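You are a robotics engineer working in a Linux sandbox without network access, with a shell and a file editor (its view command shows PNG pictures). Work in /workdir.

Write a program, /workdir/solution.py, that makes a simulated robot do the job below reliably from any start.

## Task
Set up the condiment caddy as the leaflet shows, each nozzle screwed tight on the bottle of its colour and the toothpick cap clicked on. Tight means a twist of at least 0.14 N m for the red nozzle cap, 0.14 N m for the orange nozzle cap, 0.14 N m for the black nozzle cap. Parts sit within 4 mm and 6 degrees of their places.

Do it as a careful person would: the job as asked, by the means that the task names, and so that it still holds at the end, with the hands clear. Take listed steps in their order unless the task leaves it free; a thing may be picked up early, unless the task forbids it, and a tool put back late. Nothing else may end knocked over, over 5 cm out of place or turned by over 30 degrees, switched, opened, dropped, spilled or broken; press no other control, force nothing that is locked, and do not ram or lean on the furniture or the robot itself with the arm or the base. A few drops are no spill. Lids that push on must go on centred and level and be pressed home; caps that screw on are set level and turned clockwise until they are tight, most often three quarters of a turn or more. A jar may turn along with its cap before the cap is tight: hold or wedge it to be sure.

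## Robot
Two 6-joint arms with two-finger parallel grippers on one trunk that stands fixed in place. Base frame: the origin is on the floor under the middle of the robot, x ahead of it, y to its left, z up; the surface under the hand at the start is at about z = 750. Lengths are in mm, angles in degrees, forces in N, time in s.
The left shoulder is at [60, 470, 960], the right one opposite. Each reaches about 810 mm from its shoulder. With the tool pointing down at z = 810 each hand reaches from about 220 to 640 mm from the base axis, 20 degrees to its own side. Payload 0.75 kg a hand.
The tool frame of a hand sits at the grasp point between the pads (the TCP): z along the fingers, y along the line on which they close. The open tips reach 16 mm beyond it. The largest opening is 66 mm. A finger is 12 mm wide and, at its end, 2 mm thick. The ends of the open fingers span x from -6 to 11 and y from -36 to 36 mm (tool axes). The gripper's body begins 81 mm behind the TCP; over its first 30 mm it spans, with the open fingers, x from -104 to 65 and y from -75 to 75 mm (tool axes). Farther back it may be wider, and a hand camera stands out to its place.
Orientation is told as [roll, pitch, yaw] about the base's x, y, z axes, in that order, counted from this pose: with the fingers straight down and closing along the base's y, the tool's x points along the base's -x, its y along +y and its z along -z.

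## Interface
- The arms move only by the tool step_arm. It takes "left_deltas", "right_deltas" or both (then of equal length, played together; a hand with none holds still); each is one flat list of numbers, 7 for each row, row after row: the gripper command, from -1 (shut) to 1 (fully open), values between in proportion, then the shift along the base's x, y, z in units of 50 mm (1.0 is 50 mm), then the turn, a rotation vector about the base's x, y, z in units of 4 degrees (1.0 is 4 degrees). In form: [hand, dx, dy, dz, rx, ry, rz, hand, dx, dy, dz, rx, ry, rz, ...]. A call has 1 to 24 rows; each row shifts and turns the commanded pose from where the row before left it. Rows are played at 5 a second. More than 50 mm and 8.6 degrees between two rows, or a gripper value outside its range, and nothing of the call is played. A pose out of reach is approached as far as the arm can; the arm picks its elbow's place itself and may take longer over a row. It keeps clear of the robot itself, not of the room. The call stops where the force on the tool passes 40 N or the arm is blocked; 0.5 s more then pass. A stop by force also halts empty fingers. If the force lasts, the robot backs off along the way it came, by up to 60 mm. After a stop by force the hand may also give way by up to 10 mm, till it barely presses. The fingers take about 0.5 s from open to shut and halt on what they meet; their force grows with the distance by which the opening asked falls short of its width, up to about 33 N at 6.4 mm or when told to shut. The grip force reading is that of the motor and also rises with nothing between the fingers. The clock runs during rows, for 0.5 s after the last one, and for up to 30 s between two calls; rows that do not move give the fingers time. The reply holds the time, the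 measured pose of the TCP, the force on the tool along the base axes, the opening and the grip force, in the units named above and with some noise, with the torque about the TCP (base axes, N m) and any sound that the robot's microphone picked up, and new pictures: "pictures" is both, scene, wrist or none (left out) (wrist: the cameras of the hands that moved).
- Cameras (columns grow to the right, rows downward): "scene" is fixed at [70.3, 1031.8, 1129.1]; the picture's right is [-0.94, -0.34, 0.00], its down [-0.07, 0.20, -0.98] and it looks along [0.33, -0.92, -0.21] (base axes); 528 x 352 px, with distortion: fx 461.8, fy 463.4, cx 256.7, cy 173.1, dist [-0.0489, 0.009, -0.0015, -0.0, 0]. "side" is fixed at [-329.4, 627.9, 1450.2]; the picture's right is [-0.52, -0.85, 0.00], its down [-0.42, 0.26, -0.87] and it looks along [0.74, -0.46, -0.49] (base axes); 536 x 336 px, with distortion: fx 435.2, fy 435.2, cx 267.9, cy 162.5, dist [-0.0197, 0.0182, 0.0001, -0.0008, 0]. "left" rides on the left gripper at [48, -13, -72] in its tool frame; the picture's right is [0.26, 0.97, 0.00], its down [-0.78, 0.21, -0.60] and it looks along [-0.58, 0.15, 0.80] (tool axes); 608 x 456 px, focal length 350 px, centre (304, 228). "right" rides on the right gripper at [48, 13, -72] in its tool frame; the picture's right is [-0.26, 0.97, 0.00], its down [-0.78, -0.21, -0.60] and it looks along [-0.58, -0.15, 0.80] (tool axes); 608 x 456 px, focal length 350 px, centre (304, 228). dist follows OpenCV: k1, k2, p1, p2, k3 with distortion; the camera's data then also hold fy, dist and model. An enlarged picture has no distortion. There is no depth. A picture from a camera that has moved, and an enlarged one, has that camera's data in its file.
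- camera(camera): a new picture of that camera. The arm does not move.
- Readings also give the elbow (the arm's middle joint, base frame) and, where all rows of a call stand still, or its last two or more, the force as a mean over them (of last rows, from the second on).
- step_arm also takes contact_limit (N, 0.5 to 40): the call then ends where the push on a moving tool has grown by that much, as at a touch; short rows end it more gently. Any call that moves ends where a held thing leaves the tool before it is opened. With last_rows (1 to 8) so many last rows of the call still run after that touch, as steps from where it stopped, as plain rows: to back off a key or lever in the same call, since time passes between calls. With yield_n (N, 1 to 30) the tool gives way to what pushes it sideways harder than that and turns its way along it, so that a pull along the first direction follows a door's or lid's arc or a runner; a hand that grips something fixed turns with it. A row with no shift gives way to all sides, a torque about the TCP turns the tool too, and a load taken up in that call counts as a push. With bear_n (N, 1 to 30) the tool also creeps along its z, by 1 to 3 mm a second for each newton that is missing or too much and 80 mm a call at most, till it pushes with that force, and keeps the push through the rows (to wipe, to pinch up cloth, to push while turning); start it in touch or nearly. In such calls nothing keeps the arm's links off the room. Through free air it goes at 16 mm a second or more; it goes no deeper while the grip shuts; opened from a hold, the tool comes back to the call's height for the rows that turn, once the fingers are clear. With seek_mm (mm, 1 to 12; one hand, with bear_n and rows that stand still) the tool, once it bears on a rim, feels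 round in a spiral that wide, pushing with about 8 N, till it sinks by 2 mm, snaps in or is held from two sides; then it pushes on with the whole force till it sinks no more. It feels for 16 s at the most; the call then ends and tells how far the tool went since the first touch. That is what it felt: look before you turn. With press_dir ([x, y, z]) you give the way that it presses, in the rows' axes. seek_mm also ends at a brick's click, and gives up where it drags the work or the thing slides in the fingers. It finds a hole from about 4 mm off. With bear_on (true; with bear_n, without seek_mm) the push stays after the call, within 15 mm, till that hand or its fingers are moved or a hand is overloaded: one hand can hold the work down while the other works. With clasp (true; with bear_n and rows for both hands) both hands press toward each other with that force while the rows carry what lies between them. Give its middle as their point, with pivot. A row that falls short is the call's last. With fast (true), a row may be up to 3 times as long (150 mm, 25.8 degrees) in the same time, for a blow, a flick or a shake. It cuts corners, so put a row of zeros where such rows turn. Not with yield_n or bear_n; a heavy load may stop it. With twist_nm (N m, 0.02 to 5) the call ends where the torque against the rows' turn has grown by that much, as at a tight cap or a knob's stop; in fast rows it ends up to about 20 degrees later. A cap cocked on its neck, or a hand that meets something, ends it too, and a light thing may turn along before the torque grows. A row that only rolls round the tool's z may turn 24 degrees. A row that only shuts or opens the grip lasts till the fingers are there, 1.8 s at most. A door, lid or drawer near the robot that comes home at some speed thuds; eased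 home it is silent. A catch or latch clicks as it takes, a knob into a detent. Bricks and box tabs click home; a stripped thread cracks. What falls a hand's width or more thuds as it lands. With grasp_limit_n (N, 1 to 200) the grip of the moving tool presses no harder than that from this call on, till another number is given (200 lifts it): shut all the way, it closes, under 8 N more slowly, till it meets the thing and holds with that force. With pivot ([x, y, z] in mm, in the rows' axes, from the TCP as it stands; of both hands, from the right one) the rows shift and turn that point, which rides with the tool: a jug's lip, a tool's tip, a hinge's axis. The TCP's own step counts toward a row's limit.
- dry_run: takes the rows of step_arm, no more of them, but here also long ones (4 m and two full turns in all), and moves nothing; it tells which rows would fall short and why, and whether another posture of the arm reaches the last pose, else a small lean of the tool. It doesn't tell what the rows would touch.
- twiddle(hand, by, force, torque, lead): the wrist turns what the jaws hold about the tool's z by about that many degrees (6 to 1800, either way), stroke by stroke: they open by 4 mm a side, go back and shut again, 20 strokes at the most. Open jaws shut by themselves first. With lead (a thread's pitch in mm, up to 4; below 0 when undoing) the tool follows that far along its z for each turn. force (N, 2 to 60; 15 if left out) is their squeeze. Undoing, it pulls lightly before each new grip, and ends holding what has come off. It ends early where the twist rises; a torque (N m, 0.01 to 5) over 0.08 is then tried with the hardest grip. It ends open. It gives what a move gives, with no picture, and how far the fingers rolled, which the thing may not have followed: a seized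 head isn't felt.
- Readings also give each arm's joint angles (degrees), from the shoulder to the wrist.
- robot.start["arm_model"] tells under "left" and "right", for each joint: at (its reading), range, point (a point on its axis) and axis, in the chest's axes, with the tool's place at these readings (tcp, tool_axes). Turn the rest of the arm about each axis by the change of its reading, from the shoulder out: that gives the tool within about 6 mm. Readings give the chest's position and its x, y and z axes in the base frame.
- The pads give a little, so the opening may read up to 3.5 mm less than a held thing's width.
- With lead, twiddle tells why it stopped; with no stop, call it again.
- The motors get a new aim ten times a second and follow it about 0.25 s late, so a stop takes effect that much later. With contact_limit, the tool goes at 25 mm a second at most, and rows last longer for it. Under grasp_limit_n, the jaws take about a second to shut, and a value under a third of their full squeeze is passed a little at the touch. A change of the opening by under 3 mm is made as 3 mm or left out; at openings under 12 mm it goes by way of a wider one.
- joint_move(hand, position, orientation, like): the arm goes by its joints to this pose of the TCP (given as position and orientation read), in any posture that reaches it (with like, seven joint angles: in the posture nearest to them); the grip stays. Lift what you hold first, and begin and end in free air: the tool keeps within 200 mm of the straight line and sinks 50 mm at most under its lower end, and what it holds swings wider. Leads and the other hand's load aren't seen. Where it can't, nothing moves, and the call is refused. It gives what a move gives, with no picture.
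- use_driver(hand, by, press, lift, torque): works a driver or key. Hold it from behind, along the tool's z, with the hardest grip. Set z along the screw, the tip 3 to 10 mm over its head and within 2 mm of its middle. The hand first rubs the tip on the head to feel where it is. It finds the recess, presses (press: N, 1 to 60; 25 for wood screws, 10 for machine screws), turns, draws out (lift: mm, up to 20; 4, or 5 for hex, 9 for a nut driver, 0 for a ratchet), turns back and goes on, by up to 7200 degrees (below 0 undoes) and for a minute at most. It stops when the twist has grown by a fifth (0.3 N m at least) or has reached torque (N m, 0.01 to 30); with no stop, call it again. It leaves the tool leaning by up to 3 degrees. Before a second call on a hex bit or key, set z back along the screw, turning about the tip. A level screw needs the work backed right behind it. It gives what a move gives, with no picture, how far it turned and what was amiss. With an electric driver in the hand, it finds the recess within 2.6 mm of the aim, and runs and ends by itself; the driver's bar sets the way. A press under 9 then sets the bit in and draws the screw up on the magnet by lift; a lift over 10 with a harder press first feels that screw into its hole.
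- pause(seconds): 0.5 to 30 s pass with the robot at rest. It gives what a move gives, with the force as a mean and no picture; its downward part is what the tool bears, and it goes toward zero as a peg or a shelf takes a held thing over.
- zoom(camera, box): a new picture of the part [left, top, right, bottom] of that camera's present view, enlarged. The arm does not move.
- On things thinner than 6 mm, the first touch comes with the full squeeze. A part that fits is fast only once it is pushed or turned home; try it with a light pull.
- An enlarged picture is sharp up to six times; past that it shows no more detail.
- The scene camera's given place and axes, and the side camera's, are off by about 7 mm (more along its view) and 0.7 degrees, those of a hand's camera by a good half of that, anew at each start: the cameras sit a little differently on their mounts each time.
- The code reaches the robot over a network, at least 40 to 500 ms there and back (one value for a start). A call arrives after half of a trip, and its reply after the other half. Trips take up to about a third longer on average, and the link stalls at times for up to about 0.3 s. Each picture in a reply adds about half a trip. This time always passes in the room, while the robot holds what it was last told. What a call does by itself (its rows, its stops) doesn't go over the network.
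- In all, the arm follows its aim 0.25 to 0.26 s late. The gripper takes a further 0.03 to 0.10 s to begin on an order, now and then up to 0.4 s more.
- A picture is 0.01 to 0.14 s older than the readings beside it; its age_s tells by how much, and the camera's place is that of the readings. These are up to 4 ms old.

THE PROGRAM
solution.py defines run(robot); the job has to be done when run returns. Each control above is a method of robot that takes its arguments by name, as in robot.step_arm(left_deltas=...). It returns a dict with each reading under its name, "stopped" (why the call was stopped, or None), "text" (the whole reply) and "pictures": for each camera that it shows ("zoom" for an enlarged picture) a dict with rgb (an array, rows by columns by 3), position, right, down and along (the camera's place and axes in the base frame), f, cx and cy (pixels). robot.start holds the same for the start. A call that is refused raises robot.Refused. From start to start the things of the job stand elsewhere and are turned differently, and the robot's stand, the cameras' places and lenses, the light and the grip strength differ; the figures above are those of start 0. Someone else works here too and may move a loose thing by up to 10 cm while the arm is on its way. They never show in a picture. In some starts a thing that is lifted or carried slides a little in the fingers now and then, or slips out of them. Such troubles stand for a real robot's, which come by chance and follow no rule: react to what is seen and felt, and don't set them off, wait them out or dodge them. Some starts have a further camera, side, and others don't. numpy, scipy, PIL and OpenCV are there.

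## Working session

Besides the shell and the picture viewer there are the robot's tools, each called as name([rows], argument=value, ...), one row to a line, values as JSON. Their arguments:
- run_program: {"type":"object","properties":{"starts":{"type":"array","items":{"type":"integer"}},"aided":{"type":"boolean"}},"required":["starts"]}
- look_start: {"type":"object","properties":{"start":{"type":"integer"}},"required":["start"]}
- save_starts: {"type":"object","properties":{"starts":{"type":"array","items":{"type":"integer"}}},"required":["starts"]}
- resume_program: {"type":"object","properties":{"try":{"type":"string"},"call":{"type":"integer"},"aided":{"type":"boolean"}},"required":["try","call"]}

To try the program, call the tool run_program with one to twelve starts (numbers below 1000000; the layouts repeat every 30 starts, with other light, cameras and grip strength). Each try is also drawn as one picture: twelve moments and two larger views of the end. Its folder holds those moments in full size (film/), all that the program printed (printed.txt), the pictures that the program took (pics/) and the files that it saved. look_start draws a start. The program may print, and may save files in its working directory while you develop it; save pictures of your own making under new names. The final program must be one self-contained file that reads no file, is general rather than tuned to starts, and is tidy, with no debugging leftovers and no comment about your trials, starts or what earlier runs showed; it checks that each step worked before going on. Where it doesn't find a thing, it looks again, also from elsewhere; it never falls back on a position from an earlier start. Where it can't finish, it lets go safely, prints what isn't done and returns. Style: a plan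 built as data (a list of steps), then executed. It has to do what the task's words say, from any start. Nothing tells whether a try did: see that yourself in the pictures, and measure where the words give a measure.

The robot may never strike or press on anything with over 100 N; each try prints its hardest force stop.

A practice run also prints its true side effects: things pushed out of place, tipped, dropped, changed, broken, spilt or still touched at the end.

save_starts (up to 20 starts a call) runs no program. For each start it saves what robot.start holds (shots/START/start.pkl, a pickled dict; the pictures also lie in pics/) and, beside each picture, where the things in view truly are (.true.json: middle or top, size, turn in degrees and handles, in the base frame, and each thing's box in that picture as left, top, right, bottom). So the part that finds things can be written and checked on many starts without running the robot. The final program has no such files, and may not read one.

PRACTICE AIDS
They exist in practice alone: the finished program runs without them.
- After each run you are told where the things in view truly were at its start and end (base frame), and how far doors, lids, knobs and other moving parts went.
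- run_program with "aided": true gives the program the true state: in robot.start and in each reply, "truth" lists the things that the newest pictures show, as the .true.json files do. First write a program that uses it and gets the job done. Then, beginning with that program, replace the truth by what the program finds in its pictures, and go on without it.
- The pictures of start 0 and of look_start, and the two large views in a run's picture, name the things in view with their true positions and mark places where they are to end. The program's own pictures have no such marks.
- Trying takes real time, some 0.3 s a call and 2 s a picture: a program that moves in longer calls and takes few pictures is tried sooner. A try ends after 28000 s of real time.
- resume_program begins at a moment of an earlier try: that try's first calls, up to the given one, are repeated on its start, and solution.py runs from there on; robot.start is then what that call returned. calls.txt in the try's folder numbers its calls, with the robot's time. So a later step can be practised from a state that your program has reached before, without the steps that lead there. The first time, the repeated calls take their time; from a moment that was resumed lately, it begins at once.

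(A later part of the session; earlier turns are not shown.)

```bash
cd /workdir; cat src/65_search.py src/70_plan.py
```

```text
# ---------------------------------------------------------------- looking for things

SURE = 0.22


def view_from(rig, arm, q):
    rig.travel(arm, q, 6)
    return rig.snap(arm)


def survey(rig, views, count=6):
    """Adds views of those parts of the table that have been seen least."""
    cells = box(np.arange(220, 790, 40), np.arange(-560, 430, 40), [TABLE + 20])

    def shows(view):
        pixels, depth = view.project(cells)
        seen = view.inside(pixels, 20) & (depth > 0) & view.clear(cells)
        return seen * np.minimum(1, 430 / norm(cells - view.camera[:3, 3])) ** 3

    for arm in [arm for arm in rig.arms if arm.load is None]:
        park(rig, rig.other(arm))
        views.append(rig.snap(arm))
        choices = []
        for target in RANDOM.permutation(cells[cells[:, 1] * arm.side > -150])[:120]:
            for q in viewpoints(rig, arm, target, (290, 420), 1):
                view = copy.copy(views[-1])
                view.camera, view.screens = arm.tool(q) @ arm.mount, arm.fingers(arm.tool(q), arm.opening)
                choices.append((q, shows(view)))
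        known = sum(map(shows, views))
        chosen = []
        for _ in range(count):
            q, seen = max(choices, key=lambda choice: choice[1] @ (1 + known) ** -2.0)
            choices = [choice for choice in choices if abs(choice[0] - q).max() > 12 * DEG]
            chosen.append(q)
            known = known + seen
        for q in sorted(chosen, key=lambda q: q[0] * arm.side):
            views.append(view_from(rig, arm, q))


def views_around(rig, points, count, distances=(230, 360)):
    """Views of some points from different sides; so many by each free hand."""
    target, placed = (points.min(axis=0) + points.max(axis=0)) / 2, rig.placed()
    views, known = [], np.zeros(len(points))

    def merit(choice):
        _, eye, seen = choice
        apart = min([1] + [angle(eye - target, view.camera[:3, 3] - target) for view in views])
        return (0.05 + (seen / (1 + known)).mean()) * apart

    for arm in [arm for arm in rig.arms if arm.load is None]:
        park(rig, rig.other(arm))
        choices = [(q, eye, unhidden(points, eye, placed))
                   for q in viewpoints(rig, arm, target, distances, 30)
                   for eye in [(arm.tool(q) @ arm.mount)[:3, 3]]]
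        for _ in range(min(count, len(choices))):
            q, _, seen = max(choices, key=merit)
            views.append(view_from(rig, arm, q))
            known += seen
    return views


def near_seat(thing, T, reach):
    """Whether a pose is about over the thing's seat."""
    return (thing.base is not None and thing.base.pose is not None
            and norm(T[:2, 3] - thing.goal[:2, 3]) < reach)


def recognise_card(rig, views):
    """Finds the card beside the handle, and with it the rack in which both stand."""
    handle, card = rig.things["handle"], rig.things["card"]
    places = [P @ inverse(HANDLE_IN_RACK) @ CARD_IN_RACK for P in handle.variants(handle.pose)]
    merit, T = best_supported(rig, views, card, places, 3)
    if merit > SURE / 3:
        card.pose, rig.things["rack"].pose = T, T @ inverse(CARD_IN_RACK)


def recognise(rig, views, thing, rests, area=None):
    """Notes where the views show a thing; tells whether they do."""
    merit, T = detect(rig, views, thing, rests, area)
    if thing.shape is LEAFLET and T is not None and merit < 0.35:
        beside = [T @ pose(p=(x, 0, 0)) for x in range(-160, 161, 20)]
        merit, T = best_supported(rig, views, thing, beside, 12)
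    if thing.last_seen is not None:
        likely = [P for P in (thing.last_seen, thing.taken_from) if P is not None]
        if near_seat(thing, thing.last_seen, 25):
            likely.append(thing.goal)
        merit, T = max((merit, T), best_supported(rig, views, thing, likely), key=lambda item: item[0])
        thing.confirmed = T is not None and distance(thing, T, thing.last_seen) < 5
    if merit < SURE * (0.5 if thing.shape is LEAFLET else 1):
        return False
    rig.move(thing, T)
    if thing.shape is LEAFLET:
        rig.room[LEAFLET_STAND] = T @ inverse(pose(LEAFLET_LEAN))
    if thing.shape is HANDLE and rig.things["card"].taken_from is None and not lying(thing):
        recognise_card(rig, views)
    return True


def look_round(rig):
    """Calibrates the arms and finds all things."""
    views = calibrate(rig)
    for _ in range(3):
        survey(rig, views)
        rig.table = table_corners(views)
        rig.room[WALL] = pose(p=(0, min(-600, rig.table[0][1]), 0))
        missing = [thing for thing in rig.things.values()
                   if thing.pose is None and not recognise(rig, views, thing, thing.rests)]
        if not any(thing.grips for thing in missing):
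            break
    rig.unknown = []


def locate(rig, thing):
    """Looks for a thing again: around where it was last seen, then on the whole table."""
    rests, views = (*thing.rests, *thing.falls), []
    for reach in (130, 220, None) if thing.last_seen is not None else (None,):
        area = None
        if thing.last_seen is not None:
            near = np.r_[apply(thing.last_seen, thing.shape.middle)[:2], TABLE]
            wary = box((-130, 130), (-130, 130), (0, min(thing.shape.high[2], 125)))
            rig.unknown = [(Shape([wary], step=999), pose(p=near))]
        if reach is None:
            survey(rig, views)
        else:
            around = near + box((-0.6, 0, 0.6), (-0.6, 0, 0.6), [15 / reach]) * reach
            views += views_around(rig, around, 2, (130 + reach, 230 + reach))
            area = near[:2] - reach - thing.shape.radius / 2, near[:2] + reach + thing.shape.radius / 2
        rig.unknown = []
        if views and recognise(rig, views, thing, rests, area):
            if near_seat(thing, thing.pose, 9) and abs(thing.pose[2, 3] - thing.goal[2, 3]) < 9:
                check_seat(rig, views, thing)
            return
    raise Trouble(f"the {thing.name} is not to be found")


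def take_stock(rig):
    """Looks over the table for whether the loose things still are where they were."""
    views = []
    survey(rig, views, 4)
    for thing in rig.things.values():
        if thing.grips and thing.pose is not None and not thing.seated and not rig.holder(thing):
            if clearest(views, thing, thing.pose, rig.placed([thing]), 1) and best_supported(
                    rig, views, thing, [thing.pose])[0] < SURE / 2:
                rig.forget(thing)
                locate(rig, thing)


# ---------------------------------------------------------------- choosing grasps

STANDOFF = 50.0
TO_TAKE, TO_LEAVE = (20, 14, 9), (14, 9, 3)  # how much wider than a thing the fingers may open


@dataclass(eq=False)
class Grasp:
    """tool: the tool's pose in the thing's frame; point: where it holds the thing."""
    tool: np.ndarray
    point: np.ndarray
    width: float
    cost: float = 0.0

    @property
    def tilt(self):
        return angle(self.tool[:3, 2], -UP)


@dataclass
class Stance:
    """An arm with a grasp on a thing that is at a pose, its fingers opening so wide."""
    arm: Arm
    grasp: Grasp
    pose: np.ndarray
    opening: float
    cost: float

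    @property
    def tool(self):
        return self.pose @ self.grasp.tool


def lying(thing):
    return thing.pose[2, 2] < 0.7


def grasps_of(rig, thing, fine):
    """Grasps that keep the hand clear of the thing itself and the fingertips above its foot."""
    itself = Obstacles([(part.shape, inverse(thing.pose) @ part.pose) for part in rig.riders(thing)])
    steepest, found = 170 if lying(thing) else 70, []
    for grip, tilt in itertools.product(thing.grips, range(-steepest, steepest + 1, 5 if fine else 10)):
        point = np.array([grip.x, 0, grip.z])
        for bite in np.arange(grip.bite, 2.9, -0.5) if fine or grip.cost < 2 else ():
            T = pose(tool_axes(grip.spin, tilt * DEG), point) @ pose(p=(-PAD, 0, bite - TIP))
            centres, radii = hand_balls(T, grip.width + 10)
            gaps = itself.gaps(centres, radii, floor=False)
            if gaps[:FINGERS_END].min() > 2 and gaps[FINGERS_END:].min() > 3 and centres[:6, 2].min() > 2.5:
                found.append(Grasp(T, point, grip.width, grip.cost))
                break
    return found


def posture_cost(q):
    """Grows with a tilted tool, a stretched arm and joints near their ends."""
    _, wrist, T = chain(q)
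    tilt = np.arccos(np.clip(-T[2, 2], -1, 1))
    room = np.minimum(q - JOINT_LOW, JOINT_HIGH - q)[3:] / DEG
    return (0.8 * (tilt / (50 * DEG)) ** 2 + max(0, norm(wrist) - LONGEST + 30) ** 2 / 900
            + (np.maximum(0, 1 - room / [50, 15, 35]) ** 2).sum() + 0.1 * abs(q[5]) + 0.1 * abs(q[3]))


def squeeze_cost(arm, q, opening, obstacles):
    """Grows as the hand comes near other things; infinite if it would touch them."""
    centres, radii = arm.balls(q, opening)
    gaps, heights = obstacles.gaps(centres, radii, floor=False), centres[:, 2] - radii - TABLE
    fingers, body = gaps[:FINGERS_END].min(), np.minimum(gaps, heights)[FINGERS_END:].min()
    if min(fingers, heights.min()) < 2 or body < 3:
        return np.inf
    return 2.5 * max(0, 1 - fingers / 9) ** 2 + 3 * max(0, 1 - body / 18) ** 2


def best_stance(arm, grasp, poses, obstacles, rise, spares):
    """The best of the poses for coming in with open fingers and for rising with the thing."""
    reachable, best = [], None
    for P in poses:
        T = P @ grasp.tool
        q = arm.joints(T) if T[2, 2] < 0.05 else None
        if q is not None:
            reachable.append((posture_cost(q) + grasp.cost, P, T, q))
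    for cost, P, T, q in sorted(reachable, key=lambda item: item[0]):
        for spare, extra in zip(spares, (0, 0.3, 1)):
            if best is not None and cost + extra >= best.cost:
                break
            opening = min(WIDEST, grasp.width + spare)
            tight = squeeze_cost(arm, q, opening, obstacles)
            if tight == np.inf or (best is not None and cost + extra + tight >= best.cost):
                continue
            ways = [(arm.joints(shifted(T, way * share)), width) for share in (0.3, 0.6, 1)
                    for way, width in ((-STANDOFF * T[:3, 2], opening), (rise * UP, grasp.width))]
            if any(way is None or abs(way - q).max() > 50 * DEG for way, _ in ways):
                break
            tight = max([tight] + [squeeze_cost(arm, way, width, obstacles) for way, width in ways])
            if tight < np.inf and (best is None or cost + extra + tight < best.cost):
                best = Stance(arm, grasp, P, opening, cost + extra + tight)
    return best


def stances(rig, thing, T, among, rise, spares=TO_TAKE, strain=0.0):
    """For each (arm, grasp) that can hold the thing at a pose, the best way to do so.

    With strain, the fingers meet the thing askew by that angle and turn it as they take it.
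    """
    obstacles, variants, found = rig.obstacles(but=[thing]), thing.variants(T), {}
    for arm, grasp in among:
        poses = variants if not strain else [
            turned(P, rz(turn), apply(P, grasp.point)) for P in variants for turn in (strain, -strain)]
        stance = best_stance(arm, grasp, poses, obstacles, rise, spares)
        if stance:
            found[arm, grasp] = stance
    return found


def seats(rig, thing, among):
    return stances(rig, thing, thing.goal, among, thing.depth + 25, TO_LEAVE)


def lift_of(thing):
    """How far a thing is raised straight up to be free of what it stands in."""
    if near_seat(thing, thing.pose, 15):
        return max(30, thing.goal[2, 3] + thing.depth + 15 - thing.pose[2, 3])
    return 30


def cheapest(found, count=2):
    """Only the few best stances of each arm at each tilt."""
    groups = {}
    for arm, grasp in sorted(found, key=lambda key: found[key].cost):
        groups.setdefault((arm, round(grasp.tilt / (14 * DEG))), []).append((arm, grasp))
    return [key for group in groups.values() for key in group[:count]]


def free_spots(rig, thing, arms, count):
    """Roomy places on the table within reach of these arms."""
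    spots = table_grid(rig.table[0] + 40, rig.table[1] - 40)[::2, ::2].reshape(-1, 3)
    room = rig.obstacles(but=[thing]).gaps(spots + 12 * UP, floor=False) - norm(thing.shape.high[:2])
    far = np.max([norm((spots - arm.shoulder)[:, :2]) for arm in arms], axis=0)
    score = (np.minimum(room, 75) - 0.25 * np.maximum(far - 540, 0) - 0.4 * np.maximum(380 - far, 0)
             - 0.02 * norm(spots - thing.middle) - 999 * (room < 9))
    chosen = []
    for k in np.argsort(-score)[:2000]:
        if len(chosen) < count and room[k] >= 9 and all(norm(spots[k] - old) > 45 for old in chosen):
            chosen.append(spots[k])
    return chosen


def on_table(thing, T):
    return shifted(T, (TABLE - apply(T, thing.shape.corners)[:, 2].min()) * UP)


def put_stance(rig, arm, thing, grasp, spot, rest, yaw=None):
    """How to set a thing down; one that rights itself may be let go while it still leans."""
    leans = [0.0]
    if rest[2, 2] > 0.9 and thing.topple and grasp.tilt > 45 * DEG:
        leans = thing.topple * np.array([0.3, 0.65, 1])
    hinge = unit(np.cross(grasp.tool[:3, 2], -UP))
    obstacles, best = rig.obstacles(but=[thing]), None
    for lean in leans:
        poses = [on_table(thing, P @ pose(rot(lean * hinge)))
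                 for a in (np.arange(0, thing.period or 0.1, 15 * DEG) if yaw is None else [yaw])
                 for P in thing.variants(pose(rz(a), spot) @ rest)]
        stance = best_stance(arm, grasp, poses, obstacles, 25, TO_LEAVE)
        if stance:
            stance.cost += 2 * lean ** 2
            best = stance if best is None or stance.cost < best.cost else best
    return best


def via_table(rig, thing, picks, places):
    """The best way to stand the thing on the table where the next transfer seats it."""
    best, takers = (np.inf, None), cheapest(places)
    givers = cheapest({key: picks[key] for key in picks if key[1].tilt <= 65 * DEG + thing.topple})
    for giver, taker in itertools.product(rig.arms, repeat=2):
        first, second = ([key for key in keys if key[0] is arm]
                         for keys, arm in ((givers, giver), (takers, taker)))
        for spot in free_spots(rig, thing, [giver, taker], 5) if first and second else ():
            for yaw in np.arange(0, thing.period or 0.1, 15 * DEG):
                onward = stances(rig, thing, pose(rz(yaw), spot), second, 30)
                rest = min([5.0 if lying(thing) else np.inf] + [
                    stance.cost + places[key].cost for key, stance in onward.items()])
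                for key in first:
                    if picks[key].cost + rest < best[0]:
                        put = put_stance(rig, giver, thing, key[1], spot, np.eye(4), yaw)
                        if put and picks[key].cost + put.cost + rest < best[0]:
                            best = picks[key].cost + put.cost + rest, (picks[key], put)
    return best


def turn_round(rig, thing, picks, grasps):
    """The best way to lay a lying thing down again so that it can be stood up."""
    best = (np.inf, None)
    rest = pose(ry(angle(thing.pose[:3, 2], UP)), (-thing.shape.middle[2] / 3, 0, 0))
    righting = [grasp for grasp in grasps if grasp.tilt <= 55 * DEG + thing.topple]
    for arm in dict.fromkeys(key[0] for key in picks):
        for spot, yaw in itertools.product(free_spots(rig, thing, [arm], 3), np.arange(12) * 30 * DEG):
            laid = on_table(thing, pose(rz(yaw), spot) @ rest)
            onward = stances(rig, thing, laid, [(arm, grasp) for grasp in righting[::2]], 30)
            for key in cheapest(picks, 1) if onward else ():
                cost = 8 + picks[key].cost + min(stance.cost for stance in onward.values())
                if key[0] is arm and cost < best[0]:
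                    put = put_stance(rig, arm, thing, key[1], spot, rest, yaw)
                    if put and cost + put.cost < best[0]:
                        best = cost + put.cost, (picks[key], put)
    return best


def hands_apart(first, second):
    """The least space between two hands that are both on a thing."""
    (a, ra), (b, rb) = (hand_balls(grasp.tool, grasp.width + 16) for grasp in (first, second))
    return (cdist(a, b) - ra[:, None] - rb).min()


def meeting(thing, giver, given, taker, taken, obstacles):
    """The best place in the air for two hands to hold a thing, pointing at each other."""
    across = given.tool[:3, 2] - taken.tool[:3, 2]
    down = given.tool[:3, 2] + taken.tool[:3, 2] - 0.2 * UP if thing.topple is None else -UP
    down = unit(down - across * (across @ down) / (across @ across) * (thing.topple is None))
    across = unit(across - down * (across @ down))
    inward = np.array([0, -giver.side, 0])
    square = (np.array([inward, -UP, np.cross(inward, -UP)]).T
              @ np.array([across, down, np.cross(across, down)]))
    best = None
    for x, z, roll in itertools.product((330, 400), (960, 1030), (0, -25, -50)):
        R = ry(roll * DEG * (thing.topple is None)) @ square
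        P, cost = pose(R, np.array([x, 0, z]) - R @ (given.point + taken.point) / 2), 0.0
        for arm, T in ((giver, P @ given.tool), (taker, P @ taken.tool)):
            q, away = arm.joints(T), arm.joints(shifted(T, -STANDOFF * T[:3, 2]))
            if q is None or away is None:
                break
            cost += 0.5 * posture_cost(q) + squeeze_cost(arm, q, WIDEST, obstacles)
        else:
            if cost < (best.cost if best else np.inf):
                best = Stance(taker, taken, P, min(WIDEST, taken.width + 20), cost)
    return best


def via_hands(rig, thing, picks, places):
    """The best way to pass the thing to the other hand."""
    best, obstacles, tried = (np.inf, None), rig.obstacles(but=[thing]), 0
    pairs = [(pick.cost + place.cost, pick, place) for pick in picks.values()
             for place in places.values() if pick.arm is not place.arm]
    for cost, pick, place in sorted(pairs, key=lambda pair: pair[0])[:2500]:
        if cost + 1 >= best[0] or tried > 60:
            break
        for variant in thing.variants(np.eye(4))[::1 if thing.period else 6]:
            grasp = place.grasp
            taken = Grasp(variant @ grasp.tool, apply(variant, grasp.point), grasp.width)
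            apart = hands_apart(pick.grasp, taken)
            total = cost + 4 * max(0, 1 - apart / 25) ** 2
            if apart >= 9 and total + 1 < best[0]:
                tried += 1
                meet = meeting(thing, pick.arm, pick.grasp, place.arm, taken, obstacles)
                if meet and total + meet.cost < best[0] and obstacles.gaps(
                        apply(meet.pose, thing.shape.skin)).min() > 25:
                    best = total + meet.cost, (pick, meet)
    return best


def ways_on(rig, thing, picks, places, grasps):
    """The ways to go on from these picks: (cost, "seat" | "table" | "hands", pick, where to)."""
    ways = [(picks[key].cost + places[key].cost, "seat", picks[key], places[key])
            for key in picks if key in places]
    detours = [("hands", via_hands, places)]
    if thing.topple is not None:
        detours = [("table", via_table, places),
                   ("table", turn_round, grasps) if lying(thing) else detours[0]]
    for rank, (kind, detour, onward) in enumerate(detours):
        if min([way[0] for way in ways], default=np.inf) > 5 + 7 * rank:
            cost, found = detour(rig, thing, picks, onward)
            if found:
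                ways.append((cost + 2 + 2 * rank, kind, *found))
    return ways


def insist(plan, rig, subject):
    """Plans with the usual margins or, failing that, with smaller ones."""
    for leeway in (0, 1.5, 3):
        with rig.lenient(leeway) if leeway else contextlib.nullcontext():
            found = plan(rig, subject)
        if found:
            return found
    return None


def racked(rig):
    """The things that stand in the rack."""
    rack = rig.things["rack"]
    return [thing for thing in (rig.things["handle"], rig.things["card"])
            if thing.pose is not None and rack.pose is not None and not rig.holder(thing)
            and not lying(thing) and norm(thing.pose[:3, 3] - rack.middle) < 45]


def handy(rig, thing):
    """Whether a hand can take a thing squarely and with ease."""
    among = itertools.product(rig.arms, grasps_of(rig, thing, False))
    return any(stance.cost < 3 for stance in stances(rig, thing, thing.pose, among, 30).values())


def shift_rack(rig, T):
    """Notes a new pose of the rack, and so of what stands in it."""
    rack = rig.things["rack"]
    for thing in racked(rig):
        thing.pose = T @ inverse(rack.pose) @ thing.pose
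    rack.pose = T


def plan_slide(rig, goal):
    """How to hold the rack by an end and slide it to a pose; None if there is no clear way."""
    rack, best = rig.things["rack"], (np.inf, None)
    parts = [rack, *racked(rig)]
    obstacles = rig.obstacles(but=parts)
    skin = np.vstack([apply(inverse(rack.pose) @ part.pose, part.shape.skin) for part in parts])
    ends = [Grasp(pose(tool_axes(0, tilt * DEG), point) @ pose(p=(-PAD, 0, -TIP)), point, 40)
            for tilt in range(-60, 61, 5) for x in (-64, 21)
            for point in [np.array([x, 0, 3.5 + 6 * abs(np.sin(tilt * DEG))])]]
    for stance in stances(rig, rack, rack.pose, itertools.product(rig.arms, ends), 0).values():
        arm, T = stance.arm, goal @ stance.grasp.tool
        path = straight(arm, stance.tool, T, 20)
        if path and straight(arm, T, shifted(T, -STANDOFF * T[:3, 2])):
            cost = stance.cost + max(posture_cost(q) + squeeze_cost(arm, q, WIDEST, obstacles) for q in path)
            swept = np.vstack([apply(arm.tool(q) @ inverse(stance.grasp.tool), skin) for q in path])
            if cost < best[0] and obstacles.gaps(swept, floor=False).min() > 8:
                best = cost, stance
    return best[1]


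def nearer_rack(rig):
    """The least shift and turn of the rack that makes its things handy; None if there is none."""
    rack = rig.things["rack"]
    start, middle = rack.pose, rack.middle
    inward = min(((arm.shoulder - middle) * (1 - UP) for arm in rig.arms), key=norm)
    for shift, turn in sorted(itertools.product(range(20, 200, 20), (0, -20, 20, -40, 40)),
                              key=lambda move: move[0] + 1.6 * abs(move[1])):
        goal = shifted(turned(start, rz(turn * DEG), middle), shift * unit(inward))
        shift_rack(rig, shifted(goal, -10 * unit(inward)))
        good = all(handy(rig, thing) for thing in racked(rig))
        shift_rack(rig, start)
        if good and plan_slide(rig, goal):
            return goal
    return None


def plan_transfer(rig, thing):
    """The best next move for a thing; awkward grasps are tried only if plain ones fail."""
    ways, strains = [], () if thing in racked(rig) else (8, 15, 22, 30, 40, 50, 62)
    for level, strain in enumerate((0, 0, *strains)):
        if level < 2:
            grasps = grasps_of(rig, thing, level > 0)
            everyone = list(itertools.product(rig.arms, grasps))
            places = seats(rig, thing, everyone)
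        picks = stances(rig, thing, thing.pose, everyone, lift_of(thing), TO_TAKE, strain * DEG)
        ways += [(cost + strain / 3, *way) for cost, *way in ways_on(rig, thing, picks, places, grasps)]
        if ways and min(way[0] for way in ways) < 9 + 2.5 * level:
            break
    return min(ways, key=lambda way: way[0], default=None)


def plan_onward(rig, thing, arm):
    """The best next move for a thing as it really sits in a hand."""
    key = arm, Grasp(inverse(arm.hold), arm.grasp.point, arm.grasp.width)
    picks = {key: Stance(*key, thing.pose, arm.opening, 0.0)}
    with rig.lenient(1.5):
        ways = [(place.cost, "seat", place) for place in seats(rig, thing, [key]).values()]
    for fine in (False, True):
        if min([way[0] for way in ways], default=np.inf) > 6 + 5 * fine:
            grasps = grasps_of(rig, thing, fine)
            places = seats(rig, thing, itertools.product(rig.arms, grasps))
            ways += [(cost + 2, kind, to) for cost, kind, _, to in ways_on(rig, thing, picks, places, grasps)]
    if not ways:
        raise Trouble(f"the {thing.name} cannot be carried on as it is held")
    return min(ways, key=lambda way: way[0])[1:]


def best_order(rig, things):
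    """The order in which the things, once seated, are least in the way of those that follow."""
    kept = {thing: thing.pose for thing in things}

    @functools.cache
    def cost(thing, before):
        for other in things:
            other.pose = other.goal if other in before else kept[other]
        if thing.shape is NOZZLE:
            return plan_strokes(rig, thing)[0]
        near = min(rig.arms, key=lambda arm: norm(arm.shoulder - thing.middle))
        grasps = [grasp for grasp in grasps_of(rig, thing, False) if grasp.tool[0, 2] >= 0]
        places = seats(rig, thing, itertools.product(rig.arms, grasps))
        return min([30] + [place.cost + 4 * (place.arm is not near) for place in places.values()])

    order = min(itertools.permutations(things), key=lambda order: sum(
        cost(thing, frozenset(order[:k])) for k, thing in enumerate(order)))
    for thing in things:
        thing.pose = kept[thing]
    return order


def plan_strokes(rig, nozzle):
    """The arm and the arc of tool poses with which a nozzle is best turned clockwise."""
    best, obstacles, grip = (99.0, None, None), rig.obstacles(but=[nozzle]), nozzle.grips[0]
    point = nozzle.goal[:3, 3] + (grip.z - 3) * UP
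    for arm, tilt in itertools.product(rig.arms, range(-40, 66, 5)):
        tools = [pose(tool_axes(a * DEG, tilt * DEG), point) @ pose(p=(-PAD, 0, grip.bite - TIP))
                 for a in heading(point - arm.shoulder) / DEG + 180 * (tilt < 0) + np.arange(90, -91, -10)]
        joints = [arm.joints(T) for T in tools]
        costs = [np.inf if q is None else posture_cost(q)
                 + squeeze_cost(arm, q, grip.width + 12, obstacles) for q in joints]
        for first, last in itertools.combinations(range(len(tools)), 2):
            if not 3 <= last - first <= 12 or max(costs[first:last + 1]) == np.inf:
                continue
            if abs(np.diff(joints[first:last + 1], axis=0)).max() > 25 * DEG:
                continue
            cost = max(costs[first:last + 1]) + 14 / (last - first)
            if cost < best[0] and all(arm.joints(shifted(T, -STANDOFF * T[:3, 2])) is not None
                                      for T in (tools[first], tools[last])):
                best = cost, arm, tools[first:last + 1]
    return best
```

```bash
cd /workdir; cat src/80_skills.py src/85_fasten.py
```

```text
# ---------------------------------------------------------------- close looks

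def least_support(thing):
    """The share of a thing's lines that a close view must show; ribs blur those of the chopsticks."""
    return 0.17 if thing.shape is BUNDLE else 0.27


def sight(rig, views, thing, spread):
    """A thing's pose as close views show it; None if too little of it is in view."""
    others, held = rig.placed([thing]), rig.holder(thing)
    slides = (0, -14, 14) if thing.shape is HANDLE and not (held or thing.seated) else (0,)
    for widening in (1, 3):
        found = max((fit(views, thing.shape, thing.pose @ pose(p=(x, 0, 0)), spread * widening, others,
                         worth=14) for x in slides), key=lambda found: found.support)
        if found.amount < 20 and widening == 1:
            return None
        share, count = painted(views, thing, found.pose, others)
        coloured = held or share > 0.1 or count < 0.5
        if found.support > (least_support(thing) if coloured else 0.4) + 0.03 * widening:
            return found.pose
    if not thing.confirmed:
        raise Lost(thing)
    return None


def sight_standing(rig, views, thing):
    """Looks at a thing that stands or lies; returns its pose as these views show it."""
    lean = (1.2 if thing.topple is None and not (thing.seated or lying(thing)) else 0.25) * DEG
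    size = thing.shape.radius if lying(thing) else norm(thing.shape.high[:2])
    yaw = np.clip(2.5 / size, 1 * DEG, 5 * DEG) * bool(thing.period or lying(thing))
    doubt = 0.5 if thing.seated else 1
    T = sight(rig, views, thing, freedom(3 * doubt, 1.2 * doubt, lean, yaw * doubt))
    if T is None:
        return thing.pose
    turn = rotvec(T[:3, :3] @ thing.pose[:3, :3].T)[2]
    shift = (apply(T, thing.shape.middle) - thing.middle) * (1 - UP)
    rig.move(thing, shifted(turned(thing.pose, rz(turn), thing.middle), shift))
    return T


def sight_load(rig, views, arm):
    """Measures how a thing sits in the fingers, in which it may have slid; tells whether it is seen."""
    thing, T, point = arm.load, arm.tool(), apply(arm.hold, arm.grasp.point)
    square = turned(arm.hold, swing(arm.hold[:3, :3] @ arm.grasp.tool[:3, 1], np.eye(3)[1]), point)
    rig.move(thing, T @ shifted(square, -point * [0, 1, 0]))
    turns = T[:3, :3] * np.array([1, 3.5, 1]) * DEG
    swings = np.cross(turns.T, thing.middle - apply(thing.pose, arm.grasp.point)).T
    spread = np.block([[T[:3, :3] * [2, 0.7, 2], swings], [np.zeros((3, 3)), turns]])
    others, down = rig.placed([thing]), unit(np.cross(T[:3, 1], np.cross(T[:3, 1], UP)) + T[:3, 2] / 5)
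    found = fit(views, thing.shape, thing.pose, spread, others, worth=14)
    if found.support < 0.55:
        slips = [shifted(turned(thing.pose, rot(T[:3, 1] * turn * DEG), T[:3, 3]), drop * down)
                 for turn in (0, -18, 18, -36, 36) for drop in (0, -10, 12, 24)]
        tries = [fit(views, thing.shape, P, 2.2 * spread, others, worth=14) for P in slips]
        best = max(tries, key=lambda tried: tried.support * min(tried.amount, 20 + found.amount / 3))
        found = best if best.support > max(found.support + 0.08, 0.36) else found
    seen = found.support > least_support(thing) and found.amount > 20
    rig.move(thing, found.pose if seen else thing.pose)
    arm.hold = inverse(T) @ thing.pose
    return seen


def distance(thing, A, B):
    """How far any part of a thing is from one pose to another."""
    return norm(apply(A, thing.shape.corners) - apply(thing.nearest(B, A), thing.shape.corners)).max()


def watch(rig, worker, thing):
    """Posts the other hand where it sees a thing from the side; returns it, or None."""
    arm, points = rig.other(worker), np.vstack([thing.mouth, thing.dots()])
    blinds = Obstacles([*rig.room.items(), *rig.placed([thing])], worker.balls(worker.q, worker.opening))
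    own = unit((worker.tool() @ worker.mount)[:3, 3] - thing.middle)

    def merit(q):
        eye = (arm.tool(q) @ arm.mount)[:3, 3]
        way = unit(eye - thing.middle)
        rays = points + np.linspace(0.04, 0.9, 16)[:, None, None] * (eye - points)
        seen = (blinds.gaps(rays.reshape(-1, 3)).reshape(16, -1) > 0).all(axis=0)
        broadside = abs(way @ thing.pose[:3, 1]) if thing.period == np.pi else norm(way[:2])
        return ((0.3 + seen[:4].mean()) * (0.1 + seen[4:].mean()) * (0.2 + broadside)
                * (0.2 + norm(np.cross(way, own))))

    choices = viewpoints(rig, arm, thing.middle, (270, 400), 50, 1.25, 55) if arm.load is None else []
    for q in sorted(choices, key=merit)[:-4:-1]:
        if rig.route(arm, q):
            rig.travel(arm, q, 6)
            return arm
    return None


def look_on(rig, arm, watcher, thing):
    """The view of a hand at work on a thing, and that of its watcher if it has one."""
    around = np.vstack([apply(T, thing.shape.corners) for T in (thing.pose, shifted(thing.goal, -45 * UP))])
    return [rig.snap(arm)] + ([rig.snap(watcher, around)] if watcher else [])


# ---------------------------------------------------------------- taking and leaving

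def stand_off(rig, arm, T, distances=(90, 70, STANDOFF, 35, 20)):
    """The farthest clear pose straight behind a tool pose."""
    obstacles = rig.obstacles()
    for length in distances:
        back = shifted(T, -length * T[:3, 2])
        path = straight(arm, T, back, 20)
        if path and min(rig.gap(arm, q, obstacles, arm.grip) for q in path[len(path) // 2:]) > (
                8 if length > STANDOFF else -5):
            return back
    raise Trouble(f"the {arm.name} hand has no room")


def close_in(rig, arm, thing, P, tool, sighting):
    """Brings open fingers onto a thing, looking at it on the way; None if it has moved.

    P is the thing's pose, in the one of its like turns to which the tool's pose refers.
    """
    expected = thing.pose
    relative = inverse(expected) @ P @ tool
    rig.travel(arm, arm.joints(stand_off(rig, arm, P @ tool), True))
    for length in (22, 0):
        rig.learn(arm)
        T = sighting(rig, [rig.snap(arm)], thing) @ relative
        if distance(thing, thing.pose, expected) > 9:
            return None
        if length and rig.glide(arm, shifted(T, -length * T[:3, 2]), 70, 3):
            raise Trouble(f"the {arm.name} hand met something near the {thing.name}")
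    rig.settle(arm, T, -10 * T[:3, 2], 1.8)
    return T


def shut_on(rig, arm, thing, grasp, T):
    """Grips a thing with the tool near T, and notes how it sits in the fingers."""
    miss = apply(inverse(T), arm.tool()[:3, 3])
    rig.open(arm, 0, grasp_limit_n=200)
    if not arm.holds(grasp.width):
        raise Lost(thing)
    if not rig.holder(thing):
        thing.taken_from = thing.pose
    arm.load, arm.grasp, arm.hold = thing, grasp, shifted(inverse(grasp.tool), -miss * [1, 0, 1])
    thing.seated, thing.confirmed, thing.fastened, thing.turned = False, False, False, 0
    rig.move(thing, arm.tool() @ arm.hold)


def take(rig, thing, stance):
    """Picks a thing up."""
    arm, rise = stance.arm, lift_of(thing)
    park(rig, rig.other(arm))
    arm.grip = stance.opening
    T = close_in(rig, arm, thing, stance.pose, stance.grasp.tool, sight_standing)
    if T is not None:
        shut_on(rig, arm, thing, stance.grasp, T)
        rig.glide(arm, shifted(T, rise * UP), 60, 2)
        rig.learn(arm, 0.7)
        sight_load(rig, [rig.snap(arm)], arm)


def let_go(rig, arm, opening, pressing=True):
    """Opens the fingers without a jolt and draws them back."""
    arm.aim = arm.q if pressing else arm.aim
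    arm.sense, arm.push = np.zeros(6), np.zeros(6)
    rig.play(arm, [arm.aim], 60)
    arm.load = None
    rig.open(arm, max(opening, arm.opening + 6))
    rig.glide(arm, stand_off(rig, arm, arm.tool(arm.aim), (STANDOFF, 35, 20, 10)), 60, 1)


def hover(rig, arm, T, rise):
    """Carries the load to above a tool pose."""
    park(rig, rig.other(arm))
    for height in (rise + 25, rise):
        q = arm.joints(shifted(T, height * UP), True)
        if q is not None:
            rig.travel(arm, q)
            rig.learn(arm)
            return
    raise Trouble(f"the {arm.name} arm cannot reach")


def put(rig, thing, stance):
    """Sets a thing down on the table."""
    arm = stance.arm
    hover(rig, arm, stance.tool, 25)
    rig.glide(arm, shifted(stance.tool, 14 * UP), 60, 2)
    rig.learn(arm)
    sight_load(rig, [rig.snap(arm)], arm)
    P = stance.tool @ arm.hold
    if stance.pose[2, 2] > 0.999:
        P = turned(P, swing(P[:3, 2], UP), P[:3, 3])
    rig.glide(arm, shifted(on_table(thing, P), -3.5 * UP) @ inverse(arm.hold), 25, 2)
    P = thing.pose
    if not lying(thing):
        P = turned(P, swing(P[:3, 2], UP), min(apply(P, thing.shape.corners), key=lambda point: point[2]))
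    let_go(rig, arm, stance.opening)
    rig.move(thing, on_table(thing, P))
    sight_standing(rig, [rig.snap(arm)], thing)


def slide_rack(rig, goal):
    """Slides the rack over the table, with what stands in it."""
    rack, stance = rig.things["rack"], insist(plan_slide, rig, goal)
    if stance is None:
        raise Trouble("no way is found to slide the rack")
    arm = stance.arm
    park(rig, rig.other(arm))
    arm.grip = stance.opening
    T = close_in(rig, arm, rack, stance.pose, stance.grasp.tool, sight_standing)
    if T is None:
        return
    rig.open(arm, 0, grasp_limit_n=200)
    if arm.opening < 24:
        raise Lost(rack)
    if rack.taken_from is None:
        rack.taken_from = rack.pose
    hold = inverse(arm.tool()) @ rack.pose
    rig.glide(arm, shifted(goal @ inverse(rack.pose) @ T, 2 * UP), 40, 2)
    P = arm.tool() @ hold
    shift_rack(rig, pose(rz(heading(P[:3, 0])), [*P[:2, 3], TABLE]))
    let_go(rig, arm, WIDEST)
    sight_standing(rig, [rig.snap(arm)], rack)


def fetch(rig, thing):
    """Picks a thing up, or first draws the rack in which it stands within easy reach."""
    goal = nearer_rack(rig) if thing in racked(rig) and not handy(rig, thing) else None
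    if goal is not None:
        return slide_rack(rig, goal)
    way = insist(plan_transfer, rig, thing)
    if way is None:
        raise Trouble(f"no way is found to carry the {thing.name}")
    take(rig, thing, way[2])


def hand_over(rig, thing, stance):
    """Passes a thing to the other hand."""
    taker, giver = stance.arm, rig.other(stance.arm)
    park(rig, taker)
    q = giver.joints(stance.pose @ inverse(giver.hold), True)
    rig.travel(giver, q, 6)
    sight_load(rig, [rig.snap(giver)], giver)

    def sighting(rig, views, thing):
        seen = None
        with contextlib.suppress(Lost):
            seen = sight(rig, views, thing, freedom(2.5, 2.5, 1.2 * DEG, 1.2 * DEG))
        return thing.pose if seen is None else seen

    taker.grip = stance.opening
    T = close_in(rig, taker, thing, thing.pose, stance.grasp.tool, sighting)
    shut_on(rig, taker, thing, stance.grasp, T)
    let_go(rig, giver, giver.grasp.width + 22)
    park(rig, giver)
    sight_load(rig, [rig.snap(taker)], taker)


# ---------------------------------------------------------------- seating

def misfit(thing, base, T):
    """How far a pose is from the seat: sideways, upward, and as an angle."""
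    local = inverse(base @ thing.seat) @ T
    return (norm(apply(local, thing.shape.middle)[:2]), local[2, 3],
            norm(rotvec(thing.nearest(local, np.eye(4))[:3, :3])))


def line_up(rig, arm, watcher, like):
    """Looks at the load and at its base; returns the tool pose that seats it, or None."""
    thing = arm.load
    views = look_on(rig, arm, watcher, thing)
    if not sight_load(rig, views, arm):
        return None
    seat = sight_standing(rig, views, thing.base) @ thing.seat
    return thing.nearest(seat, like) @ inverse(arm.hold)


def height_over(arm, T):
    """How far the load is above where it would be with the tool at T."""
    return (arm.tool() @ arm.hold - T @ arm.hold)[2, 3]


def wiggle(rig, arm, T, reach, newtons=6):
    """Rubs the load round on what it rests on, over its seat, while pressing it down."""
    T = shifted(T, height_over(arm, T) * UP)
    point, twist = (T @ arm.hold)[:3, 3], reach / 200 * bool(arm.load.period)
    path = []
    for k, a in enumerate(np.arange(1, 17) * np.pi / 4):
        radius = reach * np.sin(np.pi * (k + 1) / 16) ** 0.5
        ripple = turned(T, rz(twist * np.sin(1.5 * a)), point)
        path += [arm.joints(shifted(ripple, [radius * np.cos(a), radius * np.sin(a), 0]), True)]
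    if all(q is not None for q in path):
        arm.bear(arm.hold[:3, 3], newtons)
        rig.send(arm, [arm.command_for(q) for q in path])
        arm.push = np.zeros(6)


def lower(rig, arm, T, height, reaches):
    """Lowers the load toward a height over its seat; tells whether it got near that."""
    rig.glide(arm, shifted(T, height * UP), 35, 1)
    for reach in (*reaches, None):
        if height_over(arm, T) < max(height + 4, 2):
            return True
        if reach:
            wiggle(rig, arm, T, reach)
    return False


def insert(rig, arm, watcher, T, like, allowance):
    """One try at lowering the load into its seat; returns the tool pose there if it got in."""
    thing, depth, snaps = arm.load, arm.load.depth, rig.snaps
    threaded, loosely = thing.shape is NOZZLE, thing.shape is BUNDLE
    room = 8 if threaded else 6
    rig.settle(arm, shifted(T, (depth + room) * UP), 10 * UP, thing.slack, arm.hold[:3, 3], room=room - 2)
    if lower(rig, arm, T, max(depth - 8, -2), (1.5, 2.5, 3.5)) and depth > 8:
        lower(rig, arm, T, 2 if loosely else -2, (1.0, 2.0))
    thing.fastened = thing.shape is JAR_CAP and rig.snaps > snaps
    if thing.fastened or (threaded and height_over(arm, T) < 3):
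        return T
    T = line_up(rig, arm, watcher, like)
    if T is not None:
        aside, above, turn = misfit(thing, T @ arm.hold @ inverse(thing.seat), thing.pose)
        if (above < max(2.5, depth / 2 - 3) and aside < 3 + allowance + 4 * loosely
                and turn < (4 + allowance) * DEG):
            return T
    return None


def seat(rig, thing, stance):
    """Lowers a thing into its seat and leaves it there."""
    arm, watcher, T, loosely = stance.arm, None, None, thing.shape is BUNDLE
    hover(rig, arm, stance.tool, thing.depth + 25)
    for attempt in range(7):
        over = thing.nearest(thing.goal, stance.pose) @ inverse(arm.hold)
        rig.glide(arm, shifted(over, (thing.depth + 18) * UP), 60, 2)
        rig.learn(arm)
        if attempt == 6:
            raise Trouble(f"the {thing.name} does not go in")
        if watcher is None and (attempt or thing.topple is None):
            watcher = watch(rig, arm, thing)
        T = line_up(rig, arm, watcher, stance.pose)
        if T is not None and norm(T[:3, 3] - stance.tool[:3, 3]) > 20:
            raise Trouble(f"the {thing.name} or its seat has shifted")
        if T is not None:
            T = insert(rig, arm, watcher, T, stance.pose, attempt / 2)
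        if T is not None:
            break
    if thing.shape is JAR_CAP and not thing.fastened:
        thing.fastened = press_home(rig, arm, arm.hold[:3, 3], (8, 12, 15, 18, 21))
    if loosely:
        rig.settle(arm, shifted(T, UP), 6 * UP, 1.2, arm.hold[:3, 3])
    let_go(rig, arm, stance.opening, not loosely)
    rig.move(thing, shifted(thing.nearest(thing.goal, thing.pose), -thing.sink * thing.fastened * UP))
    confirm(rig, [] if loosely else look_on(rig, arm, watcher, thing), thing)


def check_seat(rig, views, thing):
    """Notes whether views show a thing in its seat."""
    base = sight_standing(rig, views, thing.base)
    T = sight(rig, views, thing, freedom(1.5, 2, 2 * DEG, 2 * DEG * bool(thing.period)))
    if T is None:
        T = base @ inverse(thing.base.pose) @ thing.pose
    aside, above, turn = misfit(thing, base, T)
    down = above < 3 and turn < (7.5 if thing.period else 5.5) * DEG
    thing.seated = down and aside < (3 if thing.shape is BUNDLE else 3.3)
    T = thing.base.pose @ inverse(base) @ T
    if down:
        T = turned(T, swing(T[:3, 2], UP), apply(T, thing.shape.middle))
        T[2, 3] = np.clip(T[2, 3], thing.goal[2, 3] - thing.sink, thing.goal[2, 3])
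    rig.move(thing, T)


def confirm(rig, views, thing):
    """Checks that a thing is in its seat; in doubt, with a second look from all round."""
    with contextlib.suppress(Lost):
        if views:
            check_seat(rig, views, thing)
            if thing.seated:
                return
    check_seat(rig, views_around(rig, np.vstack([thing.mouth] * 4 + [thing.dots()]), 2), thing)


# ---------------------------------------------------------------- pressing home and screwing tight

PITCH, THREAD = 4.0, 540  # mm for each turn, and degrees until a nozzle is down
SQUEEZE = 19  # N: fingers that grip no harder slip on a tight nozzle before its thread suffers
TIGHT = 0.18  # N m
PLAY = 4.5 * DEG  # how far a bottle can turn in its pocket


def press_home(rig, arm, point, forces):
    """Presses straight down, harder and harder, with a point on the tool; tells whether it clicked."""
    arm.aim, snaps = arm.q, rig.snaps
    for newtons in forces:
        arm.bear(point, newtons)
        if rig.play(arm, [arm.aim], 25, 2) or rig.snaps > snaps:
            break
    return rig.snaps > snaps


def sight_cap(rig, views, cap):
    """Looks at a cap on its neck; returns its pose as these views show it."""
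    base = sight_standing(rig, views, cap.base)
    T = sight(rig, views, cap, freedom(0.8, 1.5, 1.2 * DEG))
    if T is None:
        return cap.pose
    rig.move(cap, cap.base.pose @ inverse(base) @ T)
    return T


def click(rig, cap):
    """Presses a cap that lies on its jar home with the fingertips."""
    top = cap.shape.high * UP
    pokes = [Grasp(pose(tool_axes(0, tilt * DEG), top) @ pose(p=(-PAD, 0, -TIP)), top, 0)
             for tilt in range(-60, 61, 10)]
    found = stances(rig, cap, cap.pose, itertools.product(rig.arms, pokes), 10, (0,))
    if not found:
        raise Trouble(f"no way is found to press the {cap.name}")
    stance = min(found.values(), key=lambda stance: stance.cost)
    park(rig, rig.other(stance.arm))
    stance.arm.grip = 0
    if close_in(rig, stance.arm, cap, stance.pose, stance.grasp.tool, sight_cap) is not None:
        clicked = press_home(rig, stance.arm, (PAD, 0, TIP), (10, 16, 22, 27, 32))
        let_go(rig, stance.arm, 20)
        confirm(rig, [rig.snap(stance.arm)], cap)
        cap.fastened = cap.seated and (clicked or misfit(cap, cap.base.pose, cap.pose)[1] < -cap.sink / 2)


def askew(bottle):
    return wrap(heading(bottle.pose[:3, 0]) - heading(bottle.goal[:3, 0]), bottle.period)


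def square_up(rig, arm, bottle):
    """Turns a bottle that has followed its nozzle back to stand square in its pocket."""
    rig.move(bottle, bottle.pose @ pose(rz(-PLAY - askew(bottle))))
    for _ in range(3):
        sight_standing(rig, [rig.snap(arm)], bottle)
        if abs(askew(bottle)) < 2.5 * DEG:
            return
        back = rz(np.clip(-0.75 * askew(bottle), -PLAY, PLAY))
        rig.glide(arm, turned(arm.tool(arm.aim), back, bottle.middle), 35, 1)
        rig.move(bottle, bottle.pose @ pose(back))


def screw(rig, nozzle):
    """Turns a nozzle clockwise, stroke by stroke, until it is down and resists."""
    _, arm, tools = plan_strokes(rig, nozzle)
    if arm is None:
        raise Trouble(f"no way is found to turn the {nozzle.name}")
    planned, opening = nozzle.goal[:3, 3] - 3 * UP, nozzle.grips[0].width + 13

    def arc(T, steps, lead=0.0):
        path = [arm.joints(shifted(tool, T[:3, 3] - planned - k * lead * UP), True)
                for k, tool in enumerate(tools[:steps + 1])]
        if any(q is None for q in path):
            raise Trouble(f"the {arm.name} arm cannot reach")
        return path

    park(rig, rig.other(arm))
    arm.grip, most = opening, len(tools) - 1
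    T = close_in(rig, arm, nozzle, np.eye(4), shifted(tools[-1], nozzle.pose[:3, 3] - planned), sight_cap)
    if T is None:
        return
    rig.learn(arm, 0.6)
    T, steps, firm = nozzle.pose, most, 0
    for _ in range(THREAD // (10 * most) + 7):
        if rig.play(arm, arc(T, steps)[::-1], 100, 2):
            raise Trouble(f"the {arm.name} hand was stopped at the {nozzle.name}")
        rig.learn(arm, 0.8)
        T = sight_cap(rig, [rig.snap(arm)], nozzle)
        rig.settle(arm, arm.tool(arc(T, 0)[0]), -8 * tools[0][:3, 2], 1.6, tries=2)
        rig.open(arm, 0, grasp_limit_n=SQUEEZE)
        if not arm.holds(nozzle.grips[0].width):
            raise Lost(nozzle)
        left, before = THREAD - nozzle.turned, arm.tool()
        steps = int(np.clip(round(left / 10 + 2.5), 3, most))
        lead = PITCH / 360 * np.clip(left / steps, 0, 10)
        arm.bear((PAD, 0, 0), 2.5)
        resisted = rig.play(arm, arc(T, steps, lead)[1:], 100, 2, twist_nm=TIGHT)
        turn = -rotvec(arm.tool()[:3, :3] @ before[:3, :3].T)[2] / DEG
        nozzle.turned, steps = nozzle.turned + turn, int(np.clip(round(turn / 10), 0, most))
        twisted(rig, arm, nozzle, resisted)
        arm.push = np.zeros(6)
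        T = shifted(T, -lead * steps * UP)
        rig.move(nozzle, shifted(nozzle.pose, -lead * steps * UP))
        firm += nozzle.turned > THREAD + (-15 if resisted else 10)
        if (firm > 1 and resisted) or firm > 2:
            square_up(rig, arm, nozzle.base)
            break
        rig.open(arm, opening)
    let_go(rig, arm, opening)
    sight_cap(rig, [rig.snap(arm)], nozzle)
    down = -misfit(nozzle, nozzle.base.pose, nozzle.pose)[1] / nozzle.sink
    if down < 0.6:
        nozzle.turned = THREAD * max(0, down)
        raise Trouble(f"the {nozzle.name} has not gone down")
    nozzle.fastened = abs(askew(nozzle.base)) < PLAY


def twisted(*a):
    pass
```

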